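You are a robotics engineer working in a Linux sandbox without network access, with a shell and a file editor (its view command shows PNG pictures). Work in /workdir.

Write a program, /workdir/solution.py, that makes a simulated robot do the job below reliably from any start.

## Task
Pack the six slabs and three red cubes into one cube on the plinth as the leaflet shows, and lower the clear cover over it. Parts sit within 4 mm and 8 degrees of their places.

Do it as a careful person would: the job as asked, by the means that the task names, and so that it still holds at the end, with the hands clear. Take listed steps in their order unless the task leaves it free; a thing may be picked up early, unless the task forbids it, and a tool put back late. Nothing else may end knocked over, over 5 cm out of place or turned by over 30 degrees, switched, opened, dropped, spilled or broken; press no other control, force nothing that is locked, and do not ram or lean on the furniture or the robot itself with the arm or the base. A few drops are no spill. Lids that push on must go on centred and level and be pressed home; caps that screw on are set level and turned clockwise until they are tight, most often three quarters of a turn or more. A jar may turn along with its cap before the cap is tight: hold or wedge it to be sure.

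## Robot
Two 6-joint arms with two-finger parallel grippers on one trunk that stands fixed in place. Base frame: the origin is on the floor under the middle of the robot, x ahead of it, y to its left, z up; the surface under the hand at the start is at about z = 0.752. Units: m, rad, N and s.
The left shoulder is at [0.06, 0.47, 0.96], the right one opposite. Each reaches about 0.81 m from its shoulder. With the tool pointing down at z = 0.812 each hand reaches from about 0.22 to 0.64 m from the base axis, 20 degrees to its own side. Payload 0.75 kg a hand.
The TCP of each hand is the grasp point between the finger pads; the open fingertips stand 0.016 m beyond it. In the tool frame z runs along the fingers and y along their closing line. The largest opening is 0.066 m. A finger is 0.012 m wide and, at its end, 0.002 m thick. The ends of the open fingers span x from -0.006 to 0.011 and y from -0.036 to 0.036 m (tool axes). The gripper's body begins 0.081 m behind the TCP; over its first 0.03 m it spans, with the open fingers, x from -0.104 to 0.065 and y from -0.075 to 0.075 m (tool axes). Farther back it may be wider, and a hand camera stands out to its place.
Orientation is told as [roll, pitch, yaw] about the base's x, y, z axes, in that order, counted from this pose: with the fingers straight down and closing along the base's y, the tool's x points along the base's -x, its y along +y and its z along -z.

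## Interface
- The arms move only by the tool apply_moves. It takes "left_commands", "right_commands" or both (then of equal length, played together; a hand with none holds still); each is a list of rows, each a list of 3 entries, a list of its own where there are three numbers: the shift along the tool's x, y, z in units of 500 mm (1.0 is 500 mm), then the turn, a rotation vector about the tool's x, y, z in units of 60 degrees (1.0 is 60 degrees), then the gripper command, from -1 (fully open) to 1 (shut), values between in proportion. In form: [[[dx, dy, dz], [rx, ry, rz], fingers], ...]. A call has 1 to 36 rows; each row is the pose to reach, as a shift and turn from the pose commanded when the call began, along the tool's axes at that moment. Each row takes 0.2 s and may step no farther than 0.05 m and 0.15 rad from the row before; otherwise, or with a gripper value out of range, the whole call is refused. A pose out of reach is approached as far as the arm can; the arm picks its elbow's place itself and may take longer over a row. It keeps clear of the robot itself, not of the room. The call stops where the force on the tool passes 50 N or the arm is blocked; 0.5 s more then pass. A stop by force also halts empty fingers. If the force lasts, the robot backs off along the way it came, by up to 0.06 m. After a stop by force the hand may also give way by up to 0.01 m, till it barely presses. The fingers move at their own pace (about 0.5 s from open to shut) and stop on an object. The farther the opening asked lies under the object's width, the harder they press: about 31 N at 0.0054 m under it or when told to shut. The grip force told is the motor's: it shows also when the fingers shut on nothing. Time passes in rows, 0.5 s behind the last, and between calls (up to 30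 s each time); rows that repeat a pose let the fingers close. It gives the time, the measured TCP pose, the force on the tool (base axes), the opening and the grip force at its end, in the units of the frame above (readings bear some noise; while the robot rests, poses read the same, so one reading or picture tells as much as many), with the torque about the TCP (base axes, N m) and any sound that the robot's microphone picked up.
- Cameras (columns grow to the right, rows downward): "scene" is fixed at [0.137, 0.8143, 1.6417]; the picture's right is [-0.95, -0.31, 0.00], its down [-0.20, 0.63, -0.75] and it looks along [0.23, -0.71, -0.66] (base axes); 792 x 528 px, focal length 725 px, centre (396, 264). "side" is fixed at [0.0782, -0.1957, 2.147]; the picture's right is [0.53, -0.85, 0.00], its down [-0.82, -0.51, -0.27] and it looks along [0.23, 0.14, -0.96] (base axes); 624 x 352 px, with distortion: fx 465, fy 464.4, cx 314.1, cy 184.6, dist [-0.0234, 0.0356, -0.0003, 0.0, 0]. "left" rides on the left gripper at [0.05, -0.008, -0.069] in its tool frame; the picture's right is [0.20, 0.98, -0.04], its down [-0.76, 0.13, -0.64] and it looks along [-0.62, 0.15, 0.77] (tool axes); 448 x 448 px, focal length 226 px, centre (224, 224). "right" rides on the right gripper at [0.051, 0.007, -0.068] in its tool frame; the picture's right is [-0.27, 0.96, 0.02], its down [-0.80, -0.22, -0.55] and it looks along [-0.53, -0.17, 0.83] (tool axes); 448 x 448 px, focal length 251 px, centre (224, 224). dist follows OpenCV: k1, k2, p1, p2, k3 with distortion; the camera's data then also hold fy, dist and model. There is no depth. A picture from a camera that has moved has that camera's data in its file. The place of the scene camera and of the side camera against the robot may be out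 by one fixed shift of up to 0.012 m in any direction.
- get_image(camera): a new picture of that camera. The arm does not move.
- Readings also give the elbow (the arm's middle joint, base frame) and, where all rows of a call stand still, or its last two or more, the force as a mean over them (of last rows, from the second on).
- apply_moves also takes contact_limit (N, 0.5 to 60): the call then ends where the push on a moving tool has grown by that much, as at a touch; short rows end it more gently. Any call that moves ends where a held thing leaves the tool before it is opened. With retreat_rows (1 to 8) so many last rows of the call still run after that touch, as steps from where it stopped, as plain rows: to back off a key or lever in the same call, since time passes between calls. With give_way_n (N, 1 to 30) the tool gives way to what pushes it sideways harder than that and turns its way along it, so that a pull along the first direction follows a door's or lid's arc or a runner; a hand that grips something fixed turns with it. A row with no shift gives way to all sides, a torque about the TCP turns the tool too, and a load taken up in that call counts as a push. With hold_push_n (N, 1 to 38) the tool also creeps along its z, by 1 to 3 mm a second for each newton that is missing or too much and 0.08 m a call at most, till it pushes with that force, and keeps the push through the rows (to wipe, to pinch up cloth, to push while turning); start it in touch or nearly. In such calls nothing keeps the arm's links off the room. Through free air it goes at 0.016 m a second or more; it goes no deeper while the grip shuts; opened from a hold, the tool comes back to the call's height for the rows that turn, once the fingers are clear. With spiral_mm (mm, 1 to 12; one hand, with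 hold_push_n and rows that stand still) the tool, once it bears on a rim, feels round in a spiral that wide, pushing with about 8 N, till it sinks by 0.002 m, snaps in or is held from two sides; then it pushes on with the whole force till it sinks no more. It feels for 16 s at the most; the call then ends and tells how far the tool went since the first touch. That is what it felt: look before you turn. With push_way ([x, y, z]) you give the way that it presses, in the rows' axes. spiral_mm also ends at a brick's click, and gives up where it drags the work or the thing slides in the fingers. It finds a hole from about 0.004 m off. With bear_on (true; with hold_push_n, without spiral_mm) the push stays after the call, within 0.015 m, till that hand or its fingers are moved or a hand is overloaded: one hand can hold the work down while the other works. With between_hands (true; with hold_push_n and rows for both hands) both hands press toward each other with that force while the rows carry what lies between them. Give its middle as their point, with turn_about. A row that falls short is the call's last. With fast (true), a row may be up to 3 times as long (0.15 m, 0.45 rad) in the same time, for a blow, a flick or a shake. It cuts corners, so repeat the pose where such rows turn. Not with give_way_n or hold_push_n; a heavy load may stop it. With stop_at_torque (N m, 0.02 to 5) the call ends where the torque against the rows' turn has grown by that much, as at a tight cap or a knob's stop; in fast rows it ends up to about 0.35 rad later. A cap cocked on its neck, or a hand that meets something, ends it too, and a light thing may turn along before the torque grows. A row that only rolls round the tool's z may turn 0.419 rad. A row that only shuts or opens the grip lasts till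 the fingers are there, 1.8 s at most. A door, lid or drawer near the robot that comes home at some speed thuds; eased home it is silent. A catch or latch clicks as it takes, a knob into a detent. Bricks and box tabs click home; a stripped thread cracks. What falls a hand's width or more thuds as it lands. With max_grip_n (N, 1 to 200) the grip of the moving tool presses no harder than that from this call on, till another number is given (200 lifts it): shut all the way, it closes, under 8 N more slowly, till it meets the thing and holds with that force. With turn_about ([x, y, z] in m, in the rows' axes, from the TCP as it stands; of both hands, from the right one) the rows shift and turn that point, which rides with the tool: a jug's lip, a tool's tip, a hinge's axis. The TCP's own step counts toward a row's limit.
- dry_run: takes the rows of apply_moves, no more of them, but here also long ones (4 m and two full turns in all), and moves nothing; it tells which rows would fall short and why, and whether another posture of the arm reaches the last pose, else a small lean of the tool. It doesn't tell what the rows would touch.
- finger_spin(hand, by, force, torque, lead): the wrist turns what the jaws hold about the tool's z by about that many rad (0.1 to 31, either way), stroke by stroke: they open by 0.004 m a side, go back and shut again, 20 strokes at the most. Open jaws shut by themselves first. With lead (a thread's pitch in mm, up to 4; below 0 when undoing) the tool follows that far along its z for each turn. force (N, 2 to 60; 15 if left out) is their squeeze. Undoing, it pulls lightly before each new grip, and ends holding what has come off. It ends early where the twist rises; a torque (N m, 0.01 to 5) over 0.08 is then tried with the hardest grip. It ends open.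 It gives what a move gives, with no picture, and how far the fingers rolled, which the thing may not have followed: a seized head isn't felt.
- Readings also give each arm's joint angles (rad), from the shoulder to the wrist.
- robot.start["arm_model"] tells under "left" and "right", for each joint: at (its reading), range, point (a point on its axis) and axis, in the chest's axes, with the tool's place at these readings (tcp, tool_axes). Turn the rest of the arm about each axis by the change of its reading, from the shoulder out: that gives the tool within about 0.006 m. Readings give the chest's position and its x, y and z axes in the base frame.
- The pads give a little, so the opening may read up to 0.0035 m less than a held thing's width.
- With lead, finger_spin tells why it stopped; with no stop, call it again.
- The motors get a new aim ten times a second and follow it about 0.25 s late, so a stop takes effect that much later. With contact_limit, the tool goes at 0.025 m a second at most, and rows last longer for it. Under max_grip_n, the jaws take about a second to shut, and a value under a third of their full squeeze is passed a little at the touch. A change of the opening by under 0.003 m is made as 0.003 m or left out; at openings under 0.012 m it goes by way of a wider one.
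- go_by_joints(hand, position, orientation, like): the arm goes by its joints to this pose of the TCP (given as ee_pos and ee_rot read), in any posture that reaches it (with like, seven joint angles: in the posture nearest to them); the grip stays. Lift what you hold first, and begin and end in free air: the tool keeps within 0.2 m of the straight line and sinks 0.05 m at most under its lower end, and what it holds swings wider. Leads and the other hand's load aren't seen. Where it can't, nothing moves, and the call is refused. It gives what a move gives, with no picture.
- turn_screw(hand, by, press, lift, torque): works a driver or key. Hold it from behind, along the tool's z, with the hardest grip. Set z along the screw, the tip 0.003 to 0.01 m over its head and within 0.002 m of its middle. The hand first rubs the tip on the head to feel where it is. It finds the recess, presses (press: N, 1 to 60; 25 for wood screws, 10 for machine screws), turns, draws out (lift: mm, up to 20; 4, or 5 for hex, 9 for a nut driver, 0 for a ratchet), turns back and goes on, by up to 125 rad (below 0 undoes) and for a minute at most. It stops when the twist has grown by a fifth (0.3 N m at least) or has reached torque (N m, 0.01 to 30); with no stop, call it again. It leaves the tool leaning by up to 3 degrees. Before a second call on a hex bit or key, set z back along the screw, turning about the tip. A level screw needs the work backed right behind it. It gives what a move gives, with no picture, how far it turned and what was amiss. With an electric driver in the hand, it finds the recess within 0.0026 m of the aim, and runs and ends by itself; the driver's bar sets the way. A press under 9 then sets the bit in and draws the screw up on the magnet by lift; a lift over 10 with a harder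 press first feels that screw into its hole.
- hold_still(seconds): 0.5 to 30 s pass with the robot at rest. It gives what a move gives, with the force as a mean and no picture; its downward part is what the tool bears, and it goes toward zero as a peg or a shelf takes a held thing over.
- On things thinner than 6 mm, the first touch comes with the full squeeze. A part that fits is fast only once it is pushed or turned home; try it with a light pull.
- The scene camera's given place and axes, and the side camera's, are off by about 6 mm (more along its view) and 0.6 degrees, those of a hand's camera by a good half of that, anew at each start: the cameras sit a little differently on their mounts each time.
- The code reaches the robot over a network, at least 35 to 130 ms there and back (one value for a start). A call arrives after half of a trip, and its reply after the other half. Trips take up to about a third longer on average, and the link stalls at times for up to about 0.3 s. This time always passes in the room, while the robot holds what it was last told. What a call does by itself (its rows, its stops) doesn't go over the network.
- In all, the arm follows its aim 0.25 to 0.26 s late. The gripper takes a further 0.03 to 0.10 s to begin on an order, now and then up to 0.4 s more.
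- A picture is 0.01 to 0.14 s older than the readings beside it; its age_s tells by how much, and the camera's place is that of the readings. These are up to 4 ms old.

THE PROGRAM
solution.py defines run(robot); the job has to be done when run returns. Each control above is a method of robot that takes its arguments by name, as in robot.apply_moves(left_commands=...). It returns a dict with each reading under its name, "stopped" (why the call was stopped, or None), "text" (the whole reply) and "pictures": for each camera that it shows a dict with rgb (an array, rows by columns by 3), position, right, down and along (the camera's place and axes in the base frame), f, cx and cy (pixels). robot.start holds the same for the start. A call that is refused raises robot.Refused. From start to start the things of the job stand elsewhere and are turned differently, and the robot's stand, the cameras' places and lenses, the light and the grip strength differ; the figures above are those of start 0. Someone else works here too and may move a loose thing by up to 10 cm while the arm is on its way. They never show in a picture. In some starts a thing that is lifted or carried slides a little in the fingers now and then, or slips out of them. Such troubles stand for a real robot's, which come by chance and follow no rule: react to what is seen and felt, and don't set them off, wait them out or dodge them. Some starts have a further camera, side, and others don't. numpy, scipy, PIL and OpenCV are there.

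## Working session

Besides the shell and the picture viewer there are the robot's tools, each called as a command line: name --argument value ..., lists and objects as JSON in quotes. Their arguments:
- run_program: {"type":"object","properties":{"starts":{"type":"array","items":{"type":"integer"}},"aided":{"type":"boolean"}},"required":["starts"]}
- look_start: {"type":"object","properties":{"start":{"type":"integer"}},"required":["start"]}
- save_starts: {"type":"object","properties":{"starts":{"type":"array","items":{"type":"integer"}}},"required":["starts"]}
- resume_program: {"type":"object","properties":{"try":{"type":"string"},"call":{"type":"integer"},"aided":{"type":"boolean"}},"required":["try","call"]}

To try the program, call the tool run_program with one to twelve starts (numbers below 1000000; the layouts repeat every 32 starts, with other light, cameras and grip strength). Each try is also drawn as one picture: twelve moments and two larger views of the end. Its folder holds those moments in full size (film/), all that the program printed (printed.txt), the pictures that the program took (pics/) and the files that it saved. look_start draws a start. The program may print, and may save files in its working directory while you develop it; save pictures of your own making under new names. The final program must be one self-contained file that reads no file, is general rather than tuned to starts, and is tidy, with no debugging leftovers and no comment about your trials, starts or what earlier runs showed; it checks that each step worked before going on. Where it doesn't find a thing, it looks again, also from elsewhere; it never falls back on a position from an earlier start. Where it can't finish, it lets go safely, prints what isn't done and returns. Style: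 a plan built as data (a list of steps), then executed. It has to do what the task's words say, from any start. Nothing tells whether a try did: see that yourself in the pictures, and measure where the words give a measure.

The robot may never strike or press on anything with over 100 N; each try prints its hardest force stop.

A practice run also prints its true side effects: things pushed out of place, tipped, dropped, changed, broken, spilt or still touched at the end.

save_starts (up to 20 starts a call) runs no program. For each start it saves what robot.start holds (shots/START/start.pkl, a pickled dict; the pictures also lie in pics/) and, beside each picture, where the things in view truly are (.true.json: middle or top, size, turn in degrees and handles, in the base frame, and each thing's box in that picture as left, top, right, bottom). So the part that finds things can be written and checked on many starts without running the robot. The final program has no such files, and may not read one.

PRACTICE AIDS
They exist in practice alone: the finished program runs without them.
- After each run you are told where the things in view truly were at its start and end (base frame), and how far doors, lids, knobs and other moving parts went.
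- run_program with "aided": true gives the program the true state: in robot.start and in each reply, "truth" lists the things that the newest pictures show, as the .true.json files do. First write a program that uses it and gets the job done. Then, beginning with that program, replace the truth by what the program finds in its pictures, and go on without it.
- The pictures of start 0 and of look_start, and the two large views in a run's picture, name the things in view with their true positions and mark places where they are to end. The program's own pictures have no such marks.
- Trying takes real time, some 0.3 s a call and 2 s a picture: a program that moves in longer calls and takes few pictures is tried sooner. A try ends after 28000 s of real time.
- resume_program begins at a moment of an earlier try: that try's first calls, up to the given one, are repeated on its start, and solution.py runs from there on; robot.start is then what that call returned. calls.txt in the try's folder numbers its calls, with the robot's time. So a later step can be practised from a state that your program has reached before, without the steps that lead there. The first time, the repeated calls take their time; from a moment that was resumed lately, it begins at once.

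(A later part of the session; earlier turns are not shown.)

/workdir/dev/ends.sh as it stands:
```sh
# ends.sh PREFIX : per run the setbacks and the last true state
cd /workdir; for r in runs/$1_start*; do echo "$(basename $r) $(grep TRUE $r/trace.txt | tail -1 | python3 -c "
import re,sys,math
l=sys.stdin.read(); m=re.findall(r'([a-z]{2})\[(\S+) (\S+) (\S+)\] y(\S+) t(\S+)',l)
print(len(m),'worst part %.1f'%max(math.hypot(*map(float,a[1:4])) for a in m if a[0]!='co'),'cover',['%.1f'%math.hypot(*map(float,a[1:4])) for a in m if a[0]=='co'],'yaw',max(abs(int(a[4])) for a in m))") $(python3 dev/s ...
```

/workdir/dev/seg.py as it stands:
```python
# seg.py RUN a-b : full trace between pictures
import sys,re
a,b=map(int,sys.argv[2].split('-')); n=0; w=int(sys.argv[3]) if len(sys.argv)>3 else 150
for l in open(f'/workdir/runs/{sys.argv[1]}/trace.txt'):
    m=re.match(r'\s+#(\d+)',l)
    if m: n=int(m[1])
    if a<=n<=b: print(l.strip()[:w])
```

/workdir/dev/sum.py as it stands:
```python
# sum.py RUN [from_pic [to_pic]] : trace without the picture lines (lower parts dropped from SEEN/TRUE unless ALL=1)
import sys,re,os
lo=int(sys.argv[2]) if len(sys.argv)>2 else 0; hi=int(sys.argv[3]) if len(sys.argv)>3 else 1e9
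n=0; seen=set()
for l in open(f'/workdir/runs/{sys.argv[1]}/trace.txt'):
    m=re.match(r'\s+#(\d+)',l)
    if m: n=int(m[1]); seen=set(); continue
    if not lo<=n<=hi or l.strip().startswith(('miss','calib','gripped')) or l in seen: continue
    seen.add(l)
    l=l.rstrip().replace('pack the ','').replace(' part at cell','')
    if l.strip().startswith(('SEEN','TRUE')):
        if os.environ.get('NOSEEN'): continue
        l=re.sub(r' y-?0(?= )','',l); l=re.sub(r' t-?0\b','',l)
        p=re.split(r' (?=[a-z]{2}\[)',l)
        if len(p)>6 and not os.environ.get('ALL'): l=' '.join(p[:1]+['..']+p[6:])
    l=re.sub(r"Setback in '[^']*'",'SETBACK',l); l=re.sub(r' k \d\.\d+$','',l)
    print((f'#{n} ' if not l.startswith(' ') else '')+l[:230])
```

run_program --starts '[134,136,138,139,140,141,142,160,161,163]' --aided true

```text
start 134: the program ran to its end; ended at 805 s after 583 calls; force stops 0; side effects: none; picture: runs/020_start134/film.png
truly, at the start (base frame, m): 
truly, at the end (base frame, m): 
done 196 321MB The cube is packed and covered.

start 136: the program ran to its end; ended at 895 s after 623 calls; force stops 0; side effects: none; picture: runs/020_start136/film.png
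truly, at the start (base frame, m): cube puzzle plinth middle [0.531, -0.034, 0.753], turned -3.0 degrees; cream slab middle [0.556, -0.189, 0.764], turned -99.0 degrees; red cube middle [0.44, 0.201, 0.764], turned -89.0 degrees; red cube middle [0.438, 0.101, 0.764], turned 50.0 degrees; green slab middle [0.59, 0.199, 0.776], turned -14.0 degrees; blue slab middle [0.417, 0.221, 0.764], turned -18.0 degrees; cream slab middle [0.441, -0.208, 0.764], turned 10.0 degrees; green slab middle [0.556, 0.067, 0.776], turned 143.0 degrees; blue slab middle [0.522, 0.169, 0.776], turned -8.0 degrees; red cube middle [0.489, 0.107, 0.764], turned 27.0 degrees; clear cover middle [0.525, -0.289, 0.8], turned -41.0 degrees; purple parts board middle [0.51, -0.225, 0.748], turned -113.0 degrees; purple small triangle middle [0.447, 0.724, 0.747], turned -10.0 degrees; yellow square middle [0.445, 0.649, 0.747], turned 130.0 degrees; teal small triangle middle [0.443, 0.573, 0.747], turned -80.0 degrees; blue large triangle middle [0.552, 0.735, 0.747], turned -87.0 degrees
truly, at the end (base frame, m): 
done 205 318MB The cube is packed and covered.

start 138: the program ran to its end; ended at 1002 s after 730 calls; force stops 0; side effects: none; picture: runs/020_start138/film.png
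truly, at the start (base frame, m): cube puzzle plinth middle [0.442, -0.015, 0.763], turned -48.0 degrees; cream slab middle [0.428, -0.148, 0.774], turned -179.0 degrees; red cube middle [0.461, 0.233, 0.774], turned 138.0 degrees; red cube middle [0.43, 0.175, 0.774], turned -75.0 degrees; green slab middle [0.613, 0.197, 0.785], turned -17.0 degrees; blue slab middle [0.538, 0.221, 0.785], turned -145.0 degrees; cream slab middle [0.384, -0.24, 0.769], turned -152.0 degrees; green slab middle [0.5, 0.13, 0.785], turned 43.0 degrees; blue slab middle [0.551, 0.082, 0.785], turned 77.0 degrees; red cube middle [0.585, 0.152, 0.774], turned 147.0 degrees; clear cover middle [0.542, -0.209, 0.81], turned -54.0 degrees; purple parts board middle [0.531, 0.173, 0.757], turned -111.0 degrees; ell-shaped cube piece middle [0.502, 0.333, 0.761], turned -19.0 degrees; left-screw cube piece middle [0.592, 0.307, 0.771], turned 32.0 degrees; purple parts board middle [0.509, -0.195, 0.757], turned -92.0 degrees; small corner cube piece middle [0.502, 0.42, 0.761], turned -75.0 degrees
truly, at the end (base frame, m): cube puzzle plinth middle [0.438, -0.005, 0.763], turned -48.0 degrees; cream slab middle [0.422, -0.004, 0.827], turned 133.0 degrees; red cube middle [0.438, -0.005, 0.804], turned 43.0 degrees; red cube middle [0.437, -0.037, 0.782], turned 132.0 degrees; green slab middle [0.445, -0.03, 0.816], turned 43.0 degrees; blue slab middle [0.414, -0.012, 0.793], turned 42.0 degrees; cream slab middle [0.454, -0.005, 0.782], turned 43.0 degrees; green slab middle [0.431, 0.02, 0.793], turned 42.0 degrees; blue slab middle [0.462, 0.002, 0.816], turned 42.0 degrees; red cube middle [0.44, 0.027, 0.827], turned 42.0 degrees; clear cover middle [0.437, -0.005, 0.822], turned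 -137.0 degrees; cherry puzzle frame middle [0.515, -0.4, 0.788], turned -12.0 degrees; code card middle [0.434, -0.554, 0.753], turned -88.0 degrees; upper cherry bar middle [0.514, -0.404, 0.776], turned 33.0 degrees; lower cherry bar middle [0.514, -0.404, 0.776], turned -57.0 degrees; small corner cube piece middle [0.502, 0.42, 0.761], turned -75.0 degrees
done 254 404MB The cube is packed and covered.

start 139: the program ran to its end; ended at 896 s after 641 calls; force stops 0; side effects: none; picture: runs/020_start139/film.png
truly, at the start (base frame, m): cube puzzle plinth middle [0.506, 0.101, 0.765], turned -178.0 degrees; cream slab middle [0.494, -0.01, 0.775], turned -13.0 degrees; red cube middle [0.548, 0.328, 0.775], turned -160.0 degrees; red cube middle [0.416, 0.39, 0.765], turned 28.0 degrees; green slab middle [0.501, 0.316, 0.787], turned 151.0 degrees; blue slab middle [0.596, 0.242, 0.787], turned 146.0 degrees; cream slab middle [0.404, -0.141, 0.775], turned 11.0 degrees; green slab middle [0.438, 0.306, 0.787], turned -106.0 degrees; blue slab middle [0.587, 0.298, 0.787], turned -25.0 degrees; red cube middle [0.501, 0.222, 0.775], turned 113.0 degrees; clear cover middle [0.548, -0.122, 0.812], turned 164.0 degrees; purple parts board middle [0.513, -0.098, 0.758], turned -107.0 degrees; cherry puzzle frame middle [0.547, -0.276, 0.788], turned -7.0 degrees; upper cherry bar middle [0.546, -0.28, 0.777], turned 38.0 degrees; lower cherry bar middle [0.546, -0.281, 0.777], turned -52.0 degrees; purple parts board middle [0.514, 0.288, 0.758], turned -103.0 degrees
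truly, at the end (base frame, m): cube puzzle plinth middle [0.509, 0.073, 0.765], turned -178.0 degrees; cream slab middle [0.498, 0.084, 0.83], turned -88.0 degrees; red cube middle [0.532, 0.097, 0.83], turned 2.0 degrees; red cube middle [0.51, 0.073, 0.807], turned -178.0 degrees; green slab middle [0.521, 0.097, 0.796], turned 2.0 degrees; blue slab middle [0.533, 0.063, 0.819], turned -178.0 degrees; cream slab middle [0.522, 0.062, 0.784], turned 2.0 degrees; green slab middle [0.499, 0.05, 0.819], turned -178.0 degrees; blue slab middle [0.487, 0.084, 0.796], turned -178.0 degrees; red cube middle [0.488, 0.05, 0.784], turned -88.0 degrees; clear cover middle [0.509, 0.073, 0.825], turned -178.0 degrees; ell-shaped cube piece middle [0.469, 0.465, 0.764], turned -85.0 degrees; small corner cube piece middle [0.437, 0.546, 0.764], turned -73.0 degrees; code card middle [0.48, -0.437, 0.754], turned -82.0 degrees; timer dial middle [0.485, -0.587, 0.801], turned to 0.0 degrees (shut 0.0, open 355.0); timer middle [0.485, -0.587, 0.77], turned -105.0 degrees
truly, parts that move: timer dial turns from 0 (shut) to 355 (open) degrees: 0 at the start, 0 to 0 on the way, 0 at the end; left code dial turns from 0 (shut) to 135 (open) degrees: -0 at the start, -0 to -0 on the way, -0 at the end
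done 221 340MB The cube is packed and covered.

start 140: the program ran to its end; ended at 914 s after 638 calls; force stops 0; side effects: none; picture: runs/020_start140/film.png
truly, at the start (base frame, m): cube puzzle plinth middle [0.404, -0.031, 0.754], turned 2.0 degrees; cream slab middle [0.398, -0.191, 0.765], turned 161.0 degrees; red cube middle [0.427, 0.197, 0.765], turned 37.0 degrees; red cube middle [0.436, 0.14, 0.765], turned -80.0 degrees; green slab middle [0.6, 0.206, 0.776], turned -66.0 degrees; blue slab middle [0.509, 0.212, 0.776], turned 17.0 degrees; cream slab middle [0.367, -0.259, 0.765], turned -121.0 degrees; green slab middle [0.576, 0.137, 0.776], turned -160.0 degrees; blue slab middle [0.488, 0.131, 0.776], turned 83.0 degrees; red cube middle [0.476, 0.092, 0.765], turned 93.0 degrees; clear cover middle [0.517, -0.188, 0.801], turned 152.0 degrees; purple parts board middle [0.493, 0.16, 0.748], turned -105.0 degrees; ell-shaped cube piece middle [0.454, 0.325, 0.753], turned -118.0 degrees; purple parts board middle [0.46, -0.226, 0.748], turned -104.0 degrees; left-screw cube piece middle [0.529, 0.286, 0.762], turned 57.0 degrees; small corner cube piece middle [0.431, 0.409, 0.764], turned 129.0 degrees
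truly, at the end (base frame, m): cube puzzle plinth middle [0.402, -0.032, 0.754], turned 2.0 degrees; cream slab middle [0.391, -0.021, 0.818], turned 92.0 degrees; red cube middle [0.381, -0.056, 0.773], turned -178.0 degrees; red cube middle [0.403, -0.032, 0.795], turned 92.0 degrees; green slab middle [0.413, -0.009, 0.784], turned -178.0 degrees; blue slab middle [0.426, -0.043, 0.807], turned -178.0 degrees; cream slab middle [0.414, -0.043, 0.773], turned 92.0 degrees; green slab middle [0.392, -0.055, 0.807], turned -178.0 degrees; blue slab middle [0.38, -0.022, 0.784], turned -178.0 degrees; red cube middle [0.425, -0.009, 0.818], turned -88.0 degrees; clear cover middle [0.404, -0.032, 0.813], turned 2.0 degrees; small corner cube piece middle [0.431, 0.409, 0.764], turned 129.0 degrees; cherry puzzle frame middle [0.471, -0.424, 0.778], turned -12.0 degrees; upper cherry bar middle [0.47, -0.428, 0.767], turned 33.0 degrees; lower cherry bar middle [0.47, -0.428, 0.767], turned -57.0 degrees; zigzag cube piece middle [0.449, 0.495, 0.753], turned -82.0 degrees
done 222 354MB The cube is packed and covered.

start 141: the program ran to its end; ended at 930 s after 678 calls; force stops 0; side effects: none; picture: runs/020_start141/film.png
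truly, at the start (base frame, m): 
truly, at the end (base frame, m): 
done 230 370MB The cube is packed and covered.

start 142: the program ran to its end; ended at 750 s after 579 calls; force stops 0; side effects: none; picture: runs/020_start142/film.png
truly, at the start (base frame, m): cube puzzle plinth middle [0.41, 0.03, 0.753], turned 36.0 degrees; cream slab middle [0.452, -0.122, 0.763], turned -107.0 degrees; red cube middle [0.369, 0.186, 0.753], turned 67.0 degrees; red cube middle [0.535, 0.161, 0.763], turned 97.0 degrees; green slab middle [0.533, 0.273, 0.776], turned 91.0 degrees; blue slab middle [0.474, 0.182, 0.776], turned 46.0 degrees; cream slab middle [0.509, -0.205, 0.763], turned 39.0 degrees; green slab middle [0.493, 0.28, 0.776], turned 92.0 degrees; blue slab middle [0.574, 0.2, 0.776], turned 70.0 degrees; red cube middle [0.394, 0.254, 0.763], turned 49.0 degrees; clear cover middle [0.551, -0.092, 0.803], turned -73.0 degrees; purple parts board middle [0.485, 0.232, 0.745], turned -90.0 degrees; purple parts board middle [0.511, -0.141, 0.745], turned -76.0 degrees; ell-shaped cube piece middle [0.418, 0.401, 0.75], turned -68.0 degrees; left-screw cube piece middle [0.498, 0.372, 0.759], turned 26.0 degrees; small corner cube piece middle [0.389, 0.476, 0.759], turned -76.0 degrees
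truly, at the end (base frame, m): cube puzzle plinth middle [0.399, 0.047, 0.753], turned 38.0 degrees; cream slab middle [0.383, 0.049, 0.824], turned -52.0 degrees; red cube middle [0.405, 0.082, 0.824], turned -52.0 degrees; red cube middle [0.4, 0.047, 0.799], turned -52.0 degrees; green slab middle [0.394, 0.075, 0.786], turned -142.0 degrees; blue slab middle [0.372, 0.042, 0.786], turned -143.0 degrees; cream slab middle [0.417, 0.045, 0.774], turned -52.0 degrees; green slab middle [0.405, 0.02, 0.811], turned 38.0 degrees; blue slab middle [0.428, 0.052, 0.811], turned 38.0 degrees; red cube middle [0.395, 0.012, 0.774], turned 128.0 degrees; clear cover middle [0.401, 0.047, 0.818], turned -53.0 degrees; small corner cube piece middle [0.389, 0.476, 0.759], turned -76.0 degrees; zigzag cube piece middle [0.389, 0.563, 0.75], turned -94.0 degrees; left-screw cube piece middle [0.498, 0.372, 0.759], turned 26.0 degrees; code card middle [0.497, -0.497, 0.741], turned -78.0 degrees; tee-shaped cube piece middle [0.471, 0.583, 0.75], turned -16.0 degrees
done 208 337MB The cube is packed and covered.

start 160: the program ran to its end; ended at 882 s after 635 calls; force stops 0; side effects: none; picture: runs/020_start160/film.png
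truly, at the start (base frame, m): cube puzzle plinth middle [0.483, -0.007, 0.764], turned -95.0 degrees; cream slab middle [0.491, -0.121, 0.773], turned -77.0 degrees; red cube middle [0.435, 0.195, 0.775], turned 65.0 degrees; red cube middle [0.431, 0.13, 0.775], turned -50.0 degrees; green slab middle [0.608, 0.157, 0.787], turned -92.0 degrees; blue slab middle [0.505, 0.229, 0.787], turned 69.0 degrees; cream slab middle [0.424, -0.233, 0.775], turned 77.0 degrees; green slab middle [0.591, 0.075, 0.787], turned 173.0 degrees; blue slab middle [0.433, 0.257, 0.787], turned 52.0 degrees; red cube middle [0.607, 0.213, 0.775], turned 166.0 degrees; clear cover middle [0.519, -0.256, 0.815], turned 85.0 degrees; purple parts board middle [0.515, 0.165, 0.758], turned -101.0 degrees; ell-shaped cube piece middle [0.505, 0.33, 0.763], turned -46.0 degrees; purple parts board middle [0.485, -0.214, 0.758], turned -92.0 degrees; small corner cube piece middle [0.473, 0.406, 0.763], turned -59.0 degrees; left-screw cube piece middle [0.576, 0.301, 0.771], turned 122.0 degrees
truly, at the end (base frame, m): cube puzzle plinth middle [0.447, -0.001, 0.764], turned -95.0 degrees; cream slab middle [0.437, 0.011, 0.834], turned -5.0 degrees; red cube middle [0.448, -0.002, 0.809], turned 175.0 degrees; red cube middle [0.421, -0.024, 0.785], turned 175.0 degrees; green slab middle [0.462, 0.021, 0.797], turned 175.0 degrees; blue slab middle [0.471, -0.017, 0.822], turned 175.0 degrees; cream slab middle [0.459, -0.015, 0.785], turned 175.0 degrees; green slab middle [0.434, -0.025, 0.822], turned 175.0 degrees; blue slab middle [0.424, 0.012, 0.797], turned 175.0 degrees; red cube middle [0.475, 0.02, 0.834], turned 175.0 degrees; clear cover middle [0.448, -0.002, 0.828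], turned -5.0 degrees; small corner cube piece middle [0.473, 0.406, 0.763], turned -59.0 degrees; zigzag cube piece middle [0.488, 0.51, 0.763], turned -148.0 degrees; ell-shaped cube piece middle [0.505, 0.33, 0.763], turned -46.0 degrees; cherry puzzle frame middle [0.555, -0.409, 0.789], turned -8.0 degrees; teal small triangle middle [0.471, 0.603, 0.766], turned -81.0 degrees
done 213 338MB The cube is packed and covered.

start 161: the program ran to its end; ended at 808 s after 616 calls; force stops 0; side effects: none; picture: runs/020_start161/film.png
truly, at the start (base frame, m): cube puzzle plinth middle [0.482, -0.02, 0.761], turned 168.0 degrees; cream slab middle [0.437, -0.17, 0.772], turned -108.0 degrees; red cube middle [0.417, 0.141, 0.772], turned 27.0 degrees; red cube middle [0.392, 0.18, 0.761], turned -53.0 degrees; green slab middle [0.448, 0.209, 0.784], turned -40.0 degrees; blue slab middle [0.581, 0.243, 0.784], turned -143.0 degrees; cream slab middle [0.367, -0.283, 0.766], turned 136.0 degrees; green slab middle [0.551, 0.199, 0.784], turned 154.0 degrees; blue slab middle [0.502, 0.175, 0.784], turned -95.0 degrees; red cube middle [0.487, 0.105, 0.772], turned -83.0 degrees; clear cover middle [0.505, -0.207, 0.809], turned -109.0 degrees; purple parts board middle [0.503, 0.175, 0.755], turned -99.0 degrees; ell-shaped cube piece middle [0.454, 0.342, 0.769], turned -115.0 degrees; left-screw cube piece middle [0.547, 0.322, 0.768], turned 117.0 degrees; purple parts board middle [0.487, -0.206, 0.755], turned -112.0 degrees; small corner cube piece middle [0.445, 0.427, 0.759], turned -122.0 degrees
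truly, at the end (base frame, m): cube puzzle plinth middle [0.452, -0.018, 0.761], turned 168.0 degrees; cream slab middle [0.461, -0.032, 0.78], turned 78.0 degrees; red cube middle [0.425, -0.036, 0.78], turned 78.0 degrees; red cube middle [0.48, 0.0, 0.826], turned 168.0 degrees; green slab middle [0.436, -0.039, 0.815], turned 168.0 degrees; blue slab middle [0.432, -0.002, 0.792], turned 168.0 degrees; cream slab middle [0.443, -0.005, 0.826], turned -12.0 degrees; green slab middle [0.468, 0.002, 0.792], turned -12.0 degrees; blue slab middle [0.473, -0.034, 0.815], turned -12.0 degrees; red cube middle [0.452, -0.019, 0.803], turned 78.0 degrees; clear cover middle [0.451, -0.018, 0.821], turned 169.0 degrees; small corner cube piece middle [0.445, 0.427, 0.759], turned -122.0 degrees; ell-shaped cube piece middle [0.454, 0.342, 0.769], turned -115.0 degrees; zigzag cube piece middle [0.457, 0.513, 0.759], turned -94.0 degrees; cherry puzzle frame middle [0.512, -0.398, 0.784], turned -9.0 degrees; code card middle [0.439, -0.556, 0.75], turned -84.0 degrees
done 220 361MB The cube is packed and covered.

start 163: the program ran to its end; ended at 851 s after 609 calls; force stops 0; side effects: none; picture: runs/020_start163/film.png
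truly, at the start (base frame, m): cube puzzle plinth middle [0.408, -0.04, 0.754], turned -165.0 degrees; cream slab middle [0.432, -0.18, 0.765], turned 8.0 degrees; red cube middle [0.46, 0.046, 0.754], turned 150.0 degrees; red cube middle [0.427, 0.2, 0.765], turned 101.0 degrees; green slab middle [0.486, 0.16, 0.777], turned -165.0 degrees; blue slab middle [0.478, 0.215, 0.777], turned 15.0 degrees; cream slab middle [0.407, -0.259, 0.765], turned -58.0 degrees; green slab middle [0.582, 0.136, 0.777], turned 151.0 degrees; blue slab middle [0.561, 0.212, 0.777], turned -119.0 degrees; red cube middle [0.525, 0.119, 0.765], turned -152.0 degrees; clear cover middle [0.539, -0.259, 0.805], turned 39.0 degrees; purple parts board middle [0.475, -0.222, 0.747], turned -94.0 degrees; purple parts board middle [0.506, 0.161, 0.747], turned -88.0 degrees; ell-shaped cube piece middle [0.464, 0.307, 0.751], turned -85.0 degrees
truly, at the end (base frame, m): cube puzzle plinth middle [0.389, -0.011, 0.754], turned -166.0 degrees; cream slab middle [0.405, -0.021, 0.775], turned -76.0 degrees; red cube middle [0.39, -0.012, 0.8], turned 104.0 degrees; red cube middle [0.372, -0.042, 0.775], turned -76.0 degrees; green slab middle [0.396, 0.016, 0.787], turned -166.0 degrees; blue slab middle [0.418, -0.018, 0.812], turned -166.0 degrees; cream slab middle [0.375, -0.003, 0.825], turned 14.0 degrees; green slab middle [0.384, -0.039, 0.812], turned -166.0 degrees; blue slab middle [0.363, -0.006, 0.787], turned 14.0 degrees; red cube middle [0.408, 0.019, 0.825], turned -76.0 degrees; clear cover middle [0.39, -0.012, 0.819], turned -76.0 degrees; small corner cube piece middle [0.442, 0.385, 0.751], turned -83.0 degrees; zigzag cube piece middle [0.458, 0.481, 0.751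], turned -99.0 degrees; ell-shaped cube piece middle [0.464, 0.307, 0.751], turned -85.0 degrees; cherry puzzle frame middle [0.548, -0.424, 0.778], turned -7.0 degrees; upper cherry bar middle [0.547, -0.428, 0.766], turned 38.0 degrees
done 214 346MB The cube is packed and covered.
```

```bash
cd /workdir; bash dev/ends.sh 020; for r in runs/020_*; do echo $r $(grep STEP $r/trace.txt | awk '{printf "%s ", ($2=="pack")?substr($4,1,2):$2}'); done; grep -c SHORT runs/020_*/trace.txt | tr '\n' ' '
```

```text
020_start134 10 worst part 2.5 cover ['4.5'] yaw 0 
020_start136 10 worst part 1.4 cover ['3.6'] yaw 0 
020_start138 10 worst part 0.9 cover ['1.1'] yaw 1 #91 the part caught on something;
020_start139 10 worst part 1.7 cover ['0.5'] yaw 0 #19 the plinth thing is no longer where it was;
020_start140 10 worst part 1.3 cover ['2.0'] yaw 0 
020_start141 10 worst part 2.1 cover ['1.1'] yaw 0 
020_start142 10 worst part 1.7 cover ['2.0'] yaw 1 
020_start160 10 worst part 2.0 cover ['1.4'] yaw 0 
020_start161 10 worst part 1.1 cover ['1.1'] yaw 1 
020_start163 10 worst part 1.9 cover ['1.5'] yaw 0 
runs/020_start134 find draw cr re re gr bl cr gr bl re lower push push push centre
runs/020_start136 find draw cr re re gr bl re cr gr gr bl re lower push push push push centre
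runs/020_start138 find draw cr re re gr bl bl cr gr gr bl re lower push push push push push centre
runs/020_start139 find draw draw cr re re gr bl cr gr bl re lower push push push push centre
runs/020_start140 find draw cr re re gr bl cr gr bl re square square lower push push centre
runs/020_start141 find draw cr re re gr bl cr gr gr bl re lower push push push push push centre
runs/020_start142 find draw cr re re gr bl cr gr bl re square square lower push centre
runs/020_start160 find draw cr re re gr bl cr gr gr bl re square lower push push push centre
runs/020_start161 find draw cr re re gr bl cr gr bl re lower push push centre
runs/020_start163 find draw cr re re gr bl cr gr gr bl re lower push push centre
runs/020_start134/trace.txt:0 runs/020_start136/trace.txt:0 runs/020_start138/trace.txt:0 runs/020_start139/trace.txt:0 runs/020_start140/trace.txt:0 runs/020_start141/trace.txt:0 runs/020_start142/trace.txt:0 runs/020_start160/trace.txt:0 runs/020_start161/trace.txt:0 runs/020_start163/trace.txt:0 
```

```bash
cd /workdir && for s in 134 136; do python3 dev/sum.py 020_start$s | tail -8 | cut -c1-150; done; cd dev; OPENBLAS_NUM_THREADS=1 python3 t_end.py 020_start134 187-196 020_start136 196-205
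```

```text
  SEEN [434.7 76.6] .. cr[1.6 0.7 0.8] gr[1.0 1.7 0.3] bl[0.4 0.8 0.6] y-1 re[0.5 0.5 0.7] co[2.9 2.8 -0.0] t1
  TRUE [419.0 38.0] .. cr[1.7 1.7 -0.4] gr[1.1 1.2 -1.0] bl[1.0 0.9 -1.0] re[0.6 1.0 -0.4] co[3.0 3.3 -0.8]
#184 STEP centre the cover call 550
  grip left cover [438.5 78.2 809.1] lean 0 0 w [24.4 38.4] cost 0.3
   hold cover 0.97>0.97 [ 0.2  0.  -0.  -0.1  0.2  0.1]
  SEEN [435.1 76.7] .. cr[0.9 0.8 0.8] gr[0.7 1.4 0.2] bl[0.6 1.0 0.6] re[0.3 0.1 0.8] co[1.2 -0.8 0.5] t1
  TRUE [419.0 38.0] .. cr[1.7 1.7 -0.4] gr[1.1 1.2 -0.9] bl[1.0 0.9 -0.9] re[0.6 1.0 -0.4] co[3.0 3.3 -0.8]
#196 The cube is packed and covered.
  SEEN [512.6 -18.6] .. cr[1.0 -0.3 0.7] gr[1.0 0.2 0.4] t1 bl[0.7 0.0 0.5] y-1 re[0.5 -0.7 0.5] co[2.7 -1.7 -0.3] t1
  TRUE [510.0 -28.0] .. cr[0.5 -0.6 0.3] gr[0.2 -0.5 0.3] bl[0.5 -0.8 0.3] re[-0.2 -1.0 0.3] co[2.2 -2.9 0.2]
#195 STEP centre the cover call 592
  grip right cover [515.2 -20.4 799.8] lean 25 25 w [21.8 35.8] cost 1.1
   hold cover 0.97>0.97 [ 1.4 -0.4  0.6 -0.  -0.2 -0.2]
  SEEN [513.3 -17.5] .. cr[0.9 -0.3 0.7] gr[0.9 0.5 0.4] bl[0.2 0.2 0.5] re[0.4 -0.5 0.6] co[0.2 -0.7 -0.4] t1
  TRUE [510.0 -28.0] .. cr[0.5 -0.6 0.2] gr[0.2 -0.4 0.3] bl[0.5 -0.8 0.3] re[-0.2 -1.0 0.2] co[2.2 -2.9 0.2]
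#205 The cube is packed and covered.
187   bel [0.9 1.1] [ 3.   2.9 -0.2] | true [-0.   0.1] worst 0.8 [1.9 2.2]
188 H bel [0.9 1.1] [ 2.6  2.8 -0.1] | true [-0.   0.1] worst 0.8 [1.9 2.2]
189 H bel [0.9 1.2] [0.1 3.  0.3] | true [-0.   0.1] worst 0.8 [1.9 2.2]
190 H bel [0.9 1.2] [1.4 0.3 0.5] | true [-0.   0.1] worst 0.8 [1.9 2.2]
191 H bel [0.9 1.2] [1.2 0.3 0.1] | true [-0.   0.1] worst 0.8 [1.9 2.2]
192 H bel [0.9 1.2] [0.7 0.  0.1] | true [-0.   0.1] worst 0.8 [1.9 2.2]
193 H bel [0.9 1.3] [0.7 0.  0.2] | true [-0.   0.1] worst 0.8 [1.9 2.2]
194   bel [0.7 1.1] [ 1.  -0.7  0.6] | true [-0.   0.1] worst 0.8 [1.9 2.2]
195   bel [0.6 1. ] [ 1.3 -0.6  0.5] | true [-0.   0.1] worst 0.8 [1.9 2.2]
196   bel [0.6 1. ] [ 1.3 -0.6  0.5] | true [-0.   0.1] worst 0.8 [1.9 2.2]
196   bel [ 0.8 -0.2] [ 2.7 -1.7 -0.3] | true [ 0.2 -0.1] worst 0.5 [ 2.1 -2.3]
197   bel [ 0.8 -0.1] [ 2.7 -1.7 -0.3] | true [ 0.2 -0.1] worst 0.5 [ 2.1 -2.3]
198   bel [ 0.8 -0.1] [ 0.6  0.2 -0. ] | true [ 0.2 -0.1] worst 0.5 [ 2.1 -2.3]
199 H bel [ 0.8 -0.1] [ 1.6  1.3 -0. ] | true [ 0.2 -0.1] worst 0.5 [ 2.1 -2.3]
200 H bel [ 0.8 -0.1] [1.2 0.4 0.1] | true [ 0.2 -0.1] worst 0.5 [ 2.1 -2.3]
201 H bel [ 0.8 -0.1] [ 0.1 -0.6 -0.2] | true [ 0.2 -0.1] worst 0.5 [ 2.1 -2.3]
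202 H bel [ 0.8 -0.1] [ 0.3 -0.4 -0.3] | true [ 0.2 -0.1] worst 0.5 [ 2.1 -2.3]
203   bel [ 0.7 -0. ] [ 0.3 -0.7 -0.1] | true [ 0.2 -0.1] worst 0.5 [ 2.1 -2.3]
204   bel [ 0.6 -0.1] [ 0.1 -0.8 -0.4] | true [ 0.2 -0.1] worst 0.5 [ 2.1 -2.3]
205   bel [ 0.6 -0.1] [ 0.1 -0.8 -0.4] | true [ 0.2 -0.1] worst 0.5 [ 2.1 -2.3]
```

```bash
cd /workdir && python3 dev/sum.py 020_start136 50 135 | cut -c1-150; python3 dev/seg.py 020_start138 84-92 130 | cut -c1-120
```

```text
   hold red 0.94>0.96 [-0.3 -1.   0.2 -0.  -0.  -0. ]
  SEEN [356.4 12.7] cr[0.4 -0.8 0.7] re[0.8 -0.8 0.3] re[0.5 1.6 0.2] y-1
  TRUE [354.0 6.0] cr[-0.3 -0.2 0.5] re[0.7 -0.3 0.5] y-1 re[0.9 2.1 0.3] y-1
#58 STEP green (1, 2, 0) call 193
  grip left green [588.4 211.2 776.0] lean 10 10 w [44.1 58.1] cost 0.4
   hold green 1.00>1.00 [ 0.2  0.6  0.2  0.2  0.1 -0.4]
  SEEN [356.9 11.7] cr[0.3 -0.7 0.6] re[0.6 -0.6 0.5] re[0.7 -2.3 0.1] y-1 gr[0.4 -0.3 0.2]
  TRUE [354.0 6.0] cr[-0.0 -1.0 0.5] re[1.1 -0.7 0.5] re[0.3 -3.0 0.3] gr[0.1 -1.1 0.4]
#72 STEP blue (0, 1, 0) call 231
  grip left blue [521.1 179.3 776.2] lean 0 -0 w [44.0 58.0] cost 0.0
   hold blue 1.00>1.00 [-0.3  0.1 -0.  -0.1  0.1 -0.1]
  SEEN [356.9 11.5] cr[0.2 -0.3 0.6] re[0.4 -0.1 0.5] re[3.2 -2.1 0.2] y-1 gr[0.1 -0.3 0.3] bl[-0.2 -0.3 0.1]
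  TRUE [354.0 6.0] cr[1.0 -0.9 0.5] re[1.1 -0.7 0.5] re[3.3 -2.7 0.3] y-1 gr[0.1 -1.1 0.4] bl[0.2 -1.0 0.4]
#84 STEP red (1, 1, 1) call 265
   shove left red [-3.   0.2  0. ] 0.898722688910194 0.015 [ -9.    0.6 -99.6]
  SEEN [357.0 11.3] cr[0.5 -0.5 0.6] re[0.5 -0.5 0.5] re[-1.0 -2.2 0.3] y-1 gr[0.1 -0.2 0.2] bl[-0.2 -0.6 0.2]
  TRUE [354.0 6.0] cr[1.0 -0.9 0.5] re[1.1 -0.7 0.5] re[-0.7 -3.1 0.3] gr[0.0 -0.1 0.4] y1 bl[-0.8 -1.1 0.4]
#88 STEP cream (0, 1, 2) call 281
  grip right cream [563.6 -178.6 765.7] lean 10 -10 w [44.0 58.0] cost 1.0
   hold cream 0.97>0.97 [ 0.5 -2.5 -0.1 -0.3 -0.3  0.3]
  SEEN [357.4 12.5] .. cr[0.1 -0.0 0.5]
  TRUE [354.0 6.0] cr[1.0 -0.9 0.5] re[1.1 -0.7 0.5] re[-0.7 -3.1 0.3] gr[0.0 -0.1 0.4] y1 bl[-0.8 -1.1 0.4]
#101 STEP green (0, 0, 1) call 317
  no grip
  grip left green [557.2 77.8 776.4] lean 18 -18 w [21.8 35.8] cost 1.2
   hold green 1.00>1.00 [ 0.2 -0.5 -0.1 -0.8 -0.9 -0.3]
#110 STEP green (0, 0, 1) call 346
  grip left green [310.6 299.3 765.2] lean 10 10 w [44.0 58.0] cost 0.3
   hold green 0.89>0.89 [-0.  -1.5  0.1  0.1 -0.1  0. ]
  SEEN [357.0 11.6] .. cr[0.2 0.0 0.8] gr[0.8 -0.8 -0.1]
  TRUE [354.0 6.0] .. cr[0.2 -1.0 0.2] y1 gr[1.0 -0.8 0.3] y1
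#125 STEP blue (2, 0, 1) call 384
  grip left blue [414.5 227.7 765.9] lean 10 10 w [44.0 58.0] cost 0.5
   hold blue 1.00>1.00 [-0.2 -0.7  0.4  0.1  0.3 -0.2]
#84 c262 l k13 gr10/9 pl4/9 cr5/9 cr5/9 re7/9 re3/9 bo1/9
miss [0.1 -1.4 0.1] [-0.4 -0.0 0.1] held [3.2 -0.2 20.3] [10.0 -0.2]
#85 c264 l k13 gr8/9 pl2/9 cr3/9 re7/9 re2/9 bo0/9
miss [0.4 0.1 0.8] [0.0 0.0 0.2] held [3.2 -0.2 20.3] [10.0 -0.2]
#86 c266 l k13 gr9/9 pl2/9 cr4/9 re7/9 re1/9 bo0/9
miss [2.4 1.6 -0.6] [-0.0 0.2 0.3] held [3.2 -0.2 20.3] [9.9 -0.2]
#87 c268 l k13 gr9/9 pl2/9 cr4/9 re7/9 re1/9 bo0/9
miss [2.4 1.6 -0.5] [-0.0 0.2 0.2] held [3.2 -0.2 20.3] [9.9 -0.2]
#88 c270 l k13 gr10/9 pl2/9 cr4/9 re5/6 re1/8 bo0/9
miss [0.7 0.1 -0.4] [-0.1 0.2 0.0] held [3.2 -0.2 20.3] [9.9 -0.2]
#89 c272 l k13 gr10/9 pl2/9 cr4/9 re7/7 re1/8 bo0/9
miss [0.9 0.2 -3.9] [-0.2 0.2 0.1] held [3.2 -0.2 20.3] [9.9 -0.2]
#90 c274 l k13 gr10/9 pl2/9 cr4/9 re7/7 re1/8 bo0/9
miss [0.8 0.3 -3.8] [-0.1 0.2 0.1] held [3.2 -0.2 20.3] [9.9 -0.2]
#91 c276 l k13 gr10/9 pl2/8 cr4/9 re7/7 re1/8 bo0/9
miss [0.7 0.4 -3.8] [0.0 0.2 0.1] held [3.2 -0.2 20.3] [9.9 -0.2]
Setback in 'pack the blue part at cell (0, 1, 0)': the part caught on something
STEP pack the blue part at cell (0, 1, 0) call 276 k 0.950
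#92 c279 l k13 gr8/9 pl6/9 cr3/9 re2/7 bo1/9 bo3/6
```

```bash
cd /workdir && for s in 140 142 160; do python3 dev/sum.py 020_start$s | awk '/STEP green \(0, 0, 1\)/{p=1} /STEP lower/{p=0} p' | grep -v -e hold -e TRUE | cut -c1-130; echo; done
```

```text
#105 STEP green (0, 0, 1) call 323
  grip left green [583.5 131.9 775.6] lean 18 -18 w [45.2 59.2] cost 1.3
  SEEN [351.1 8.5] .. cr[0.1 -0.1 0.6] gr[2.9 0.3 0.1]
#122 STEP blue (2, 0, 1) call 366
  grip left blue [516.8 208.9 775.6] lean 10 -10 w [45.2 59.2] cost 0.3
  SEEN [351.1 8.2] .. cr[-0.7 0.8 0.6] gr[0.4 -0.2 -0.3] y-1 bl[-0.7 -0.7 0.1]
#142 STEP red (2, 2, 2) call 415
  grip left red [482.0 88.7 764.2] lean 0 0 w [22.4 36.4] cost 0.0
  SEEN [351.1 7.2] .. cr[-5.0 -2.1 0.7] y-1 gr[-1.3 -1.8 -0.2] y-1 bl[-0.7 -0.3 0.2] re[0.5 0.2 -0.3] y-1
#160 STEP square up the cube call 461
   shove left cream [ 4.8  0.1 -0. ] 0.5051475724223675 0.015 [ 64.2   1.2 -76.7]
  SEEN [351.3 8.0] .. cr[-0.5 -2.5 0.7] gr[-1.5 -2.3 -0.1] y-1 bl[-0.6 -1.0 0.2] re[0.2 -0.4 0.1] y-1
#164 STEP square up the cube call 477
   shove right green [-0.   2.1  0. ] 0.6348520967269313 0.015 [ -0.9  64.5 -76.4]
  SEEN [351.4 7.4] .. cr[-0.6 0.5 0.7] gr[-1.6 0.8 -0.0] bl[-0.6 -1.0 0.3] re[-0.6 0.1 0.1] y-1

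#105 STEP green (0, 0, 1) call 318
  grip left green [489.4 276.1 778.0] lean 10 -10 w [49.6 63.6] cost 0.5
  SEEN [355.4 14.5] .. cr[0.2 -0.2 0.5] y-1 gr[0.3 -0.2 0.3]
#123 STEP blue (2, 0, 1) call 364
  grip left blue [569.3 195.3 778.4] lean 0 0 w [49.6 63.6] cost 0.4
  SEEN [355.8 13.6] .. cr[-1.1 0.9 0.7] gr[-1.7 0.2 -0.4] y-1 bl[-1.1 -0.7 0.2]
#143 STEP red (2, 2, 2) call 414
  grip left red [365.3 182.2 754.9] lean 0 -0 w [24.6 38.6] cost 0.0
  SEEN [356.1 13.4] .. cr[-1.5 1.1 0.8] gr[-2.2 0.3 -0.3] y-1 bl[-1.4 -0.6 0.6] y-1 re[0.0 0.1 -0.1] y-1
#156 STEP square up the cube call 449

#103 STEP green (0, 0, 1) call 322
  no grip
  grip left green [586.6 73.9 787.9] lean 25 25 w [24.1 38.1] cost 1.8
#112 STEP green (0, 0, 1) call 352
  grip left green [310.1 239.5 778.2] lean 0 0 w [48.7 62.7] cost 0.0
  SEEN [350.3 21.7] .. cr[-0.2 -0.9 0.8] gr[0.5 -0.4 0.5]
#127 STEP blue (2, 0, 1) call 390
  grip left blue [500.7 227.8 788.0] lean 10 10 w [48.7 62.7] cost 0.3
  SEEN [349.9 21.3] .. cr[-0.3 -0.5 0.8] gr[0.3 -0.3 0.7] bl[1.1 -1.2 0.3] y-1
#141 STEP red (2, 2, 2) call 427
  grip left red [603.2 211.7 776.0] lean 10 -10 w [24.1 38.1] cost 0.2
  SEEN [350.2 21.3] .. cr[-0.3 -0.3 0.9] gr[0.5 0.1 0.6] y-1 bl[1.3 -0.8 0.8] re[0.5 2.5 0.0]
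#157 STEP square up the cube call 466
   shove left red [-0.1 -2.3 -0. ] -0.21349754290151834 0.015 [ -4.1 -64.  -76.7]
  SEEN [350.0 21.4] .. cr[-0.3 -0.5 0.9] gr[1.0 0.1 0.6] y-1 bl[1.6 -0.8 0.8] t1 re[1.0 -0.3 0.5]
```

```bash
cd /workdir && ls && cat dev/final.sh dev/build.sh dev/resume.sh && wc -l src/*
```

```text
__pycache__
dev
exp
mont.py
pics
runs
shots
solution.py
src
src_009
src_010
src_012
src_014
src_015
src_016
src_017
src_020
start0
tmp
cd /workdir; cat src/*.py | grep -v '^ *trace(' | python3 -c "
import sys,re
s=sys.stdin.read()
s=re.sub(r'\n+(# -{10,})',r'\n\n\n\1',s)
open('solution.py','w').write(s.rstrip()+'\n')"; python3 -m py_compile solution.py && wc -l solution.py; grep -n trace solution.py
cd /workdir; cat src/*.py dev/tail.py > solution.py; python3 -m py_compile solution.py && wc -l src/*.py | tail -1
# resume.sh RUN N [experiment.py] : dev solution that starts from the belief at picture N of RUN
cd /workdir; bash dev/build.sh; sed -n '/^class Dummy/,/^def picture/p' dev/lib.py >> solution.py
cat >> solution.py <<EOT
RealJob = Job
def resumed(robot):
    global Job
    Job = RealJob
    L, S = load_run('$1'); j = restore(L, S[$2]); j.robot = robot; r = robot.hold_still(seconds=0.5)
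    for a in j.arms: a.robot = robot; a.take(r); a.grip = float(np.clip(1 - 2 * a.opening / WIDEST, -1, 1)); a.settle()
    for b in j.scene.bodies: b.seen_from = [X, Y, Z]
    j.origin = restore(L, S[14]).plinth.place(); j.calibrated = j.drawn = True; DEV['job'] = j
    experiment(j, robot)
    return j
Job = resumed
def experiment(j, robot): pass
EOT
[ -n "$3" ] && cat $3 >> solution.py; python3 -m py_compile solution.py
  192 src/a_geometry.py
  228 src/b_belief.py
  467 src/c_vision.py
  151 src/d_arm.py
  387 src/e_worker.py
  408 src/f_job.py
 1833 total
```

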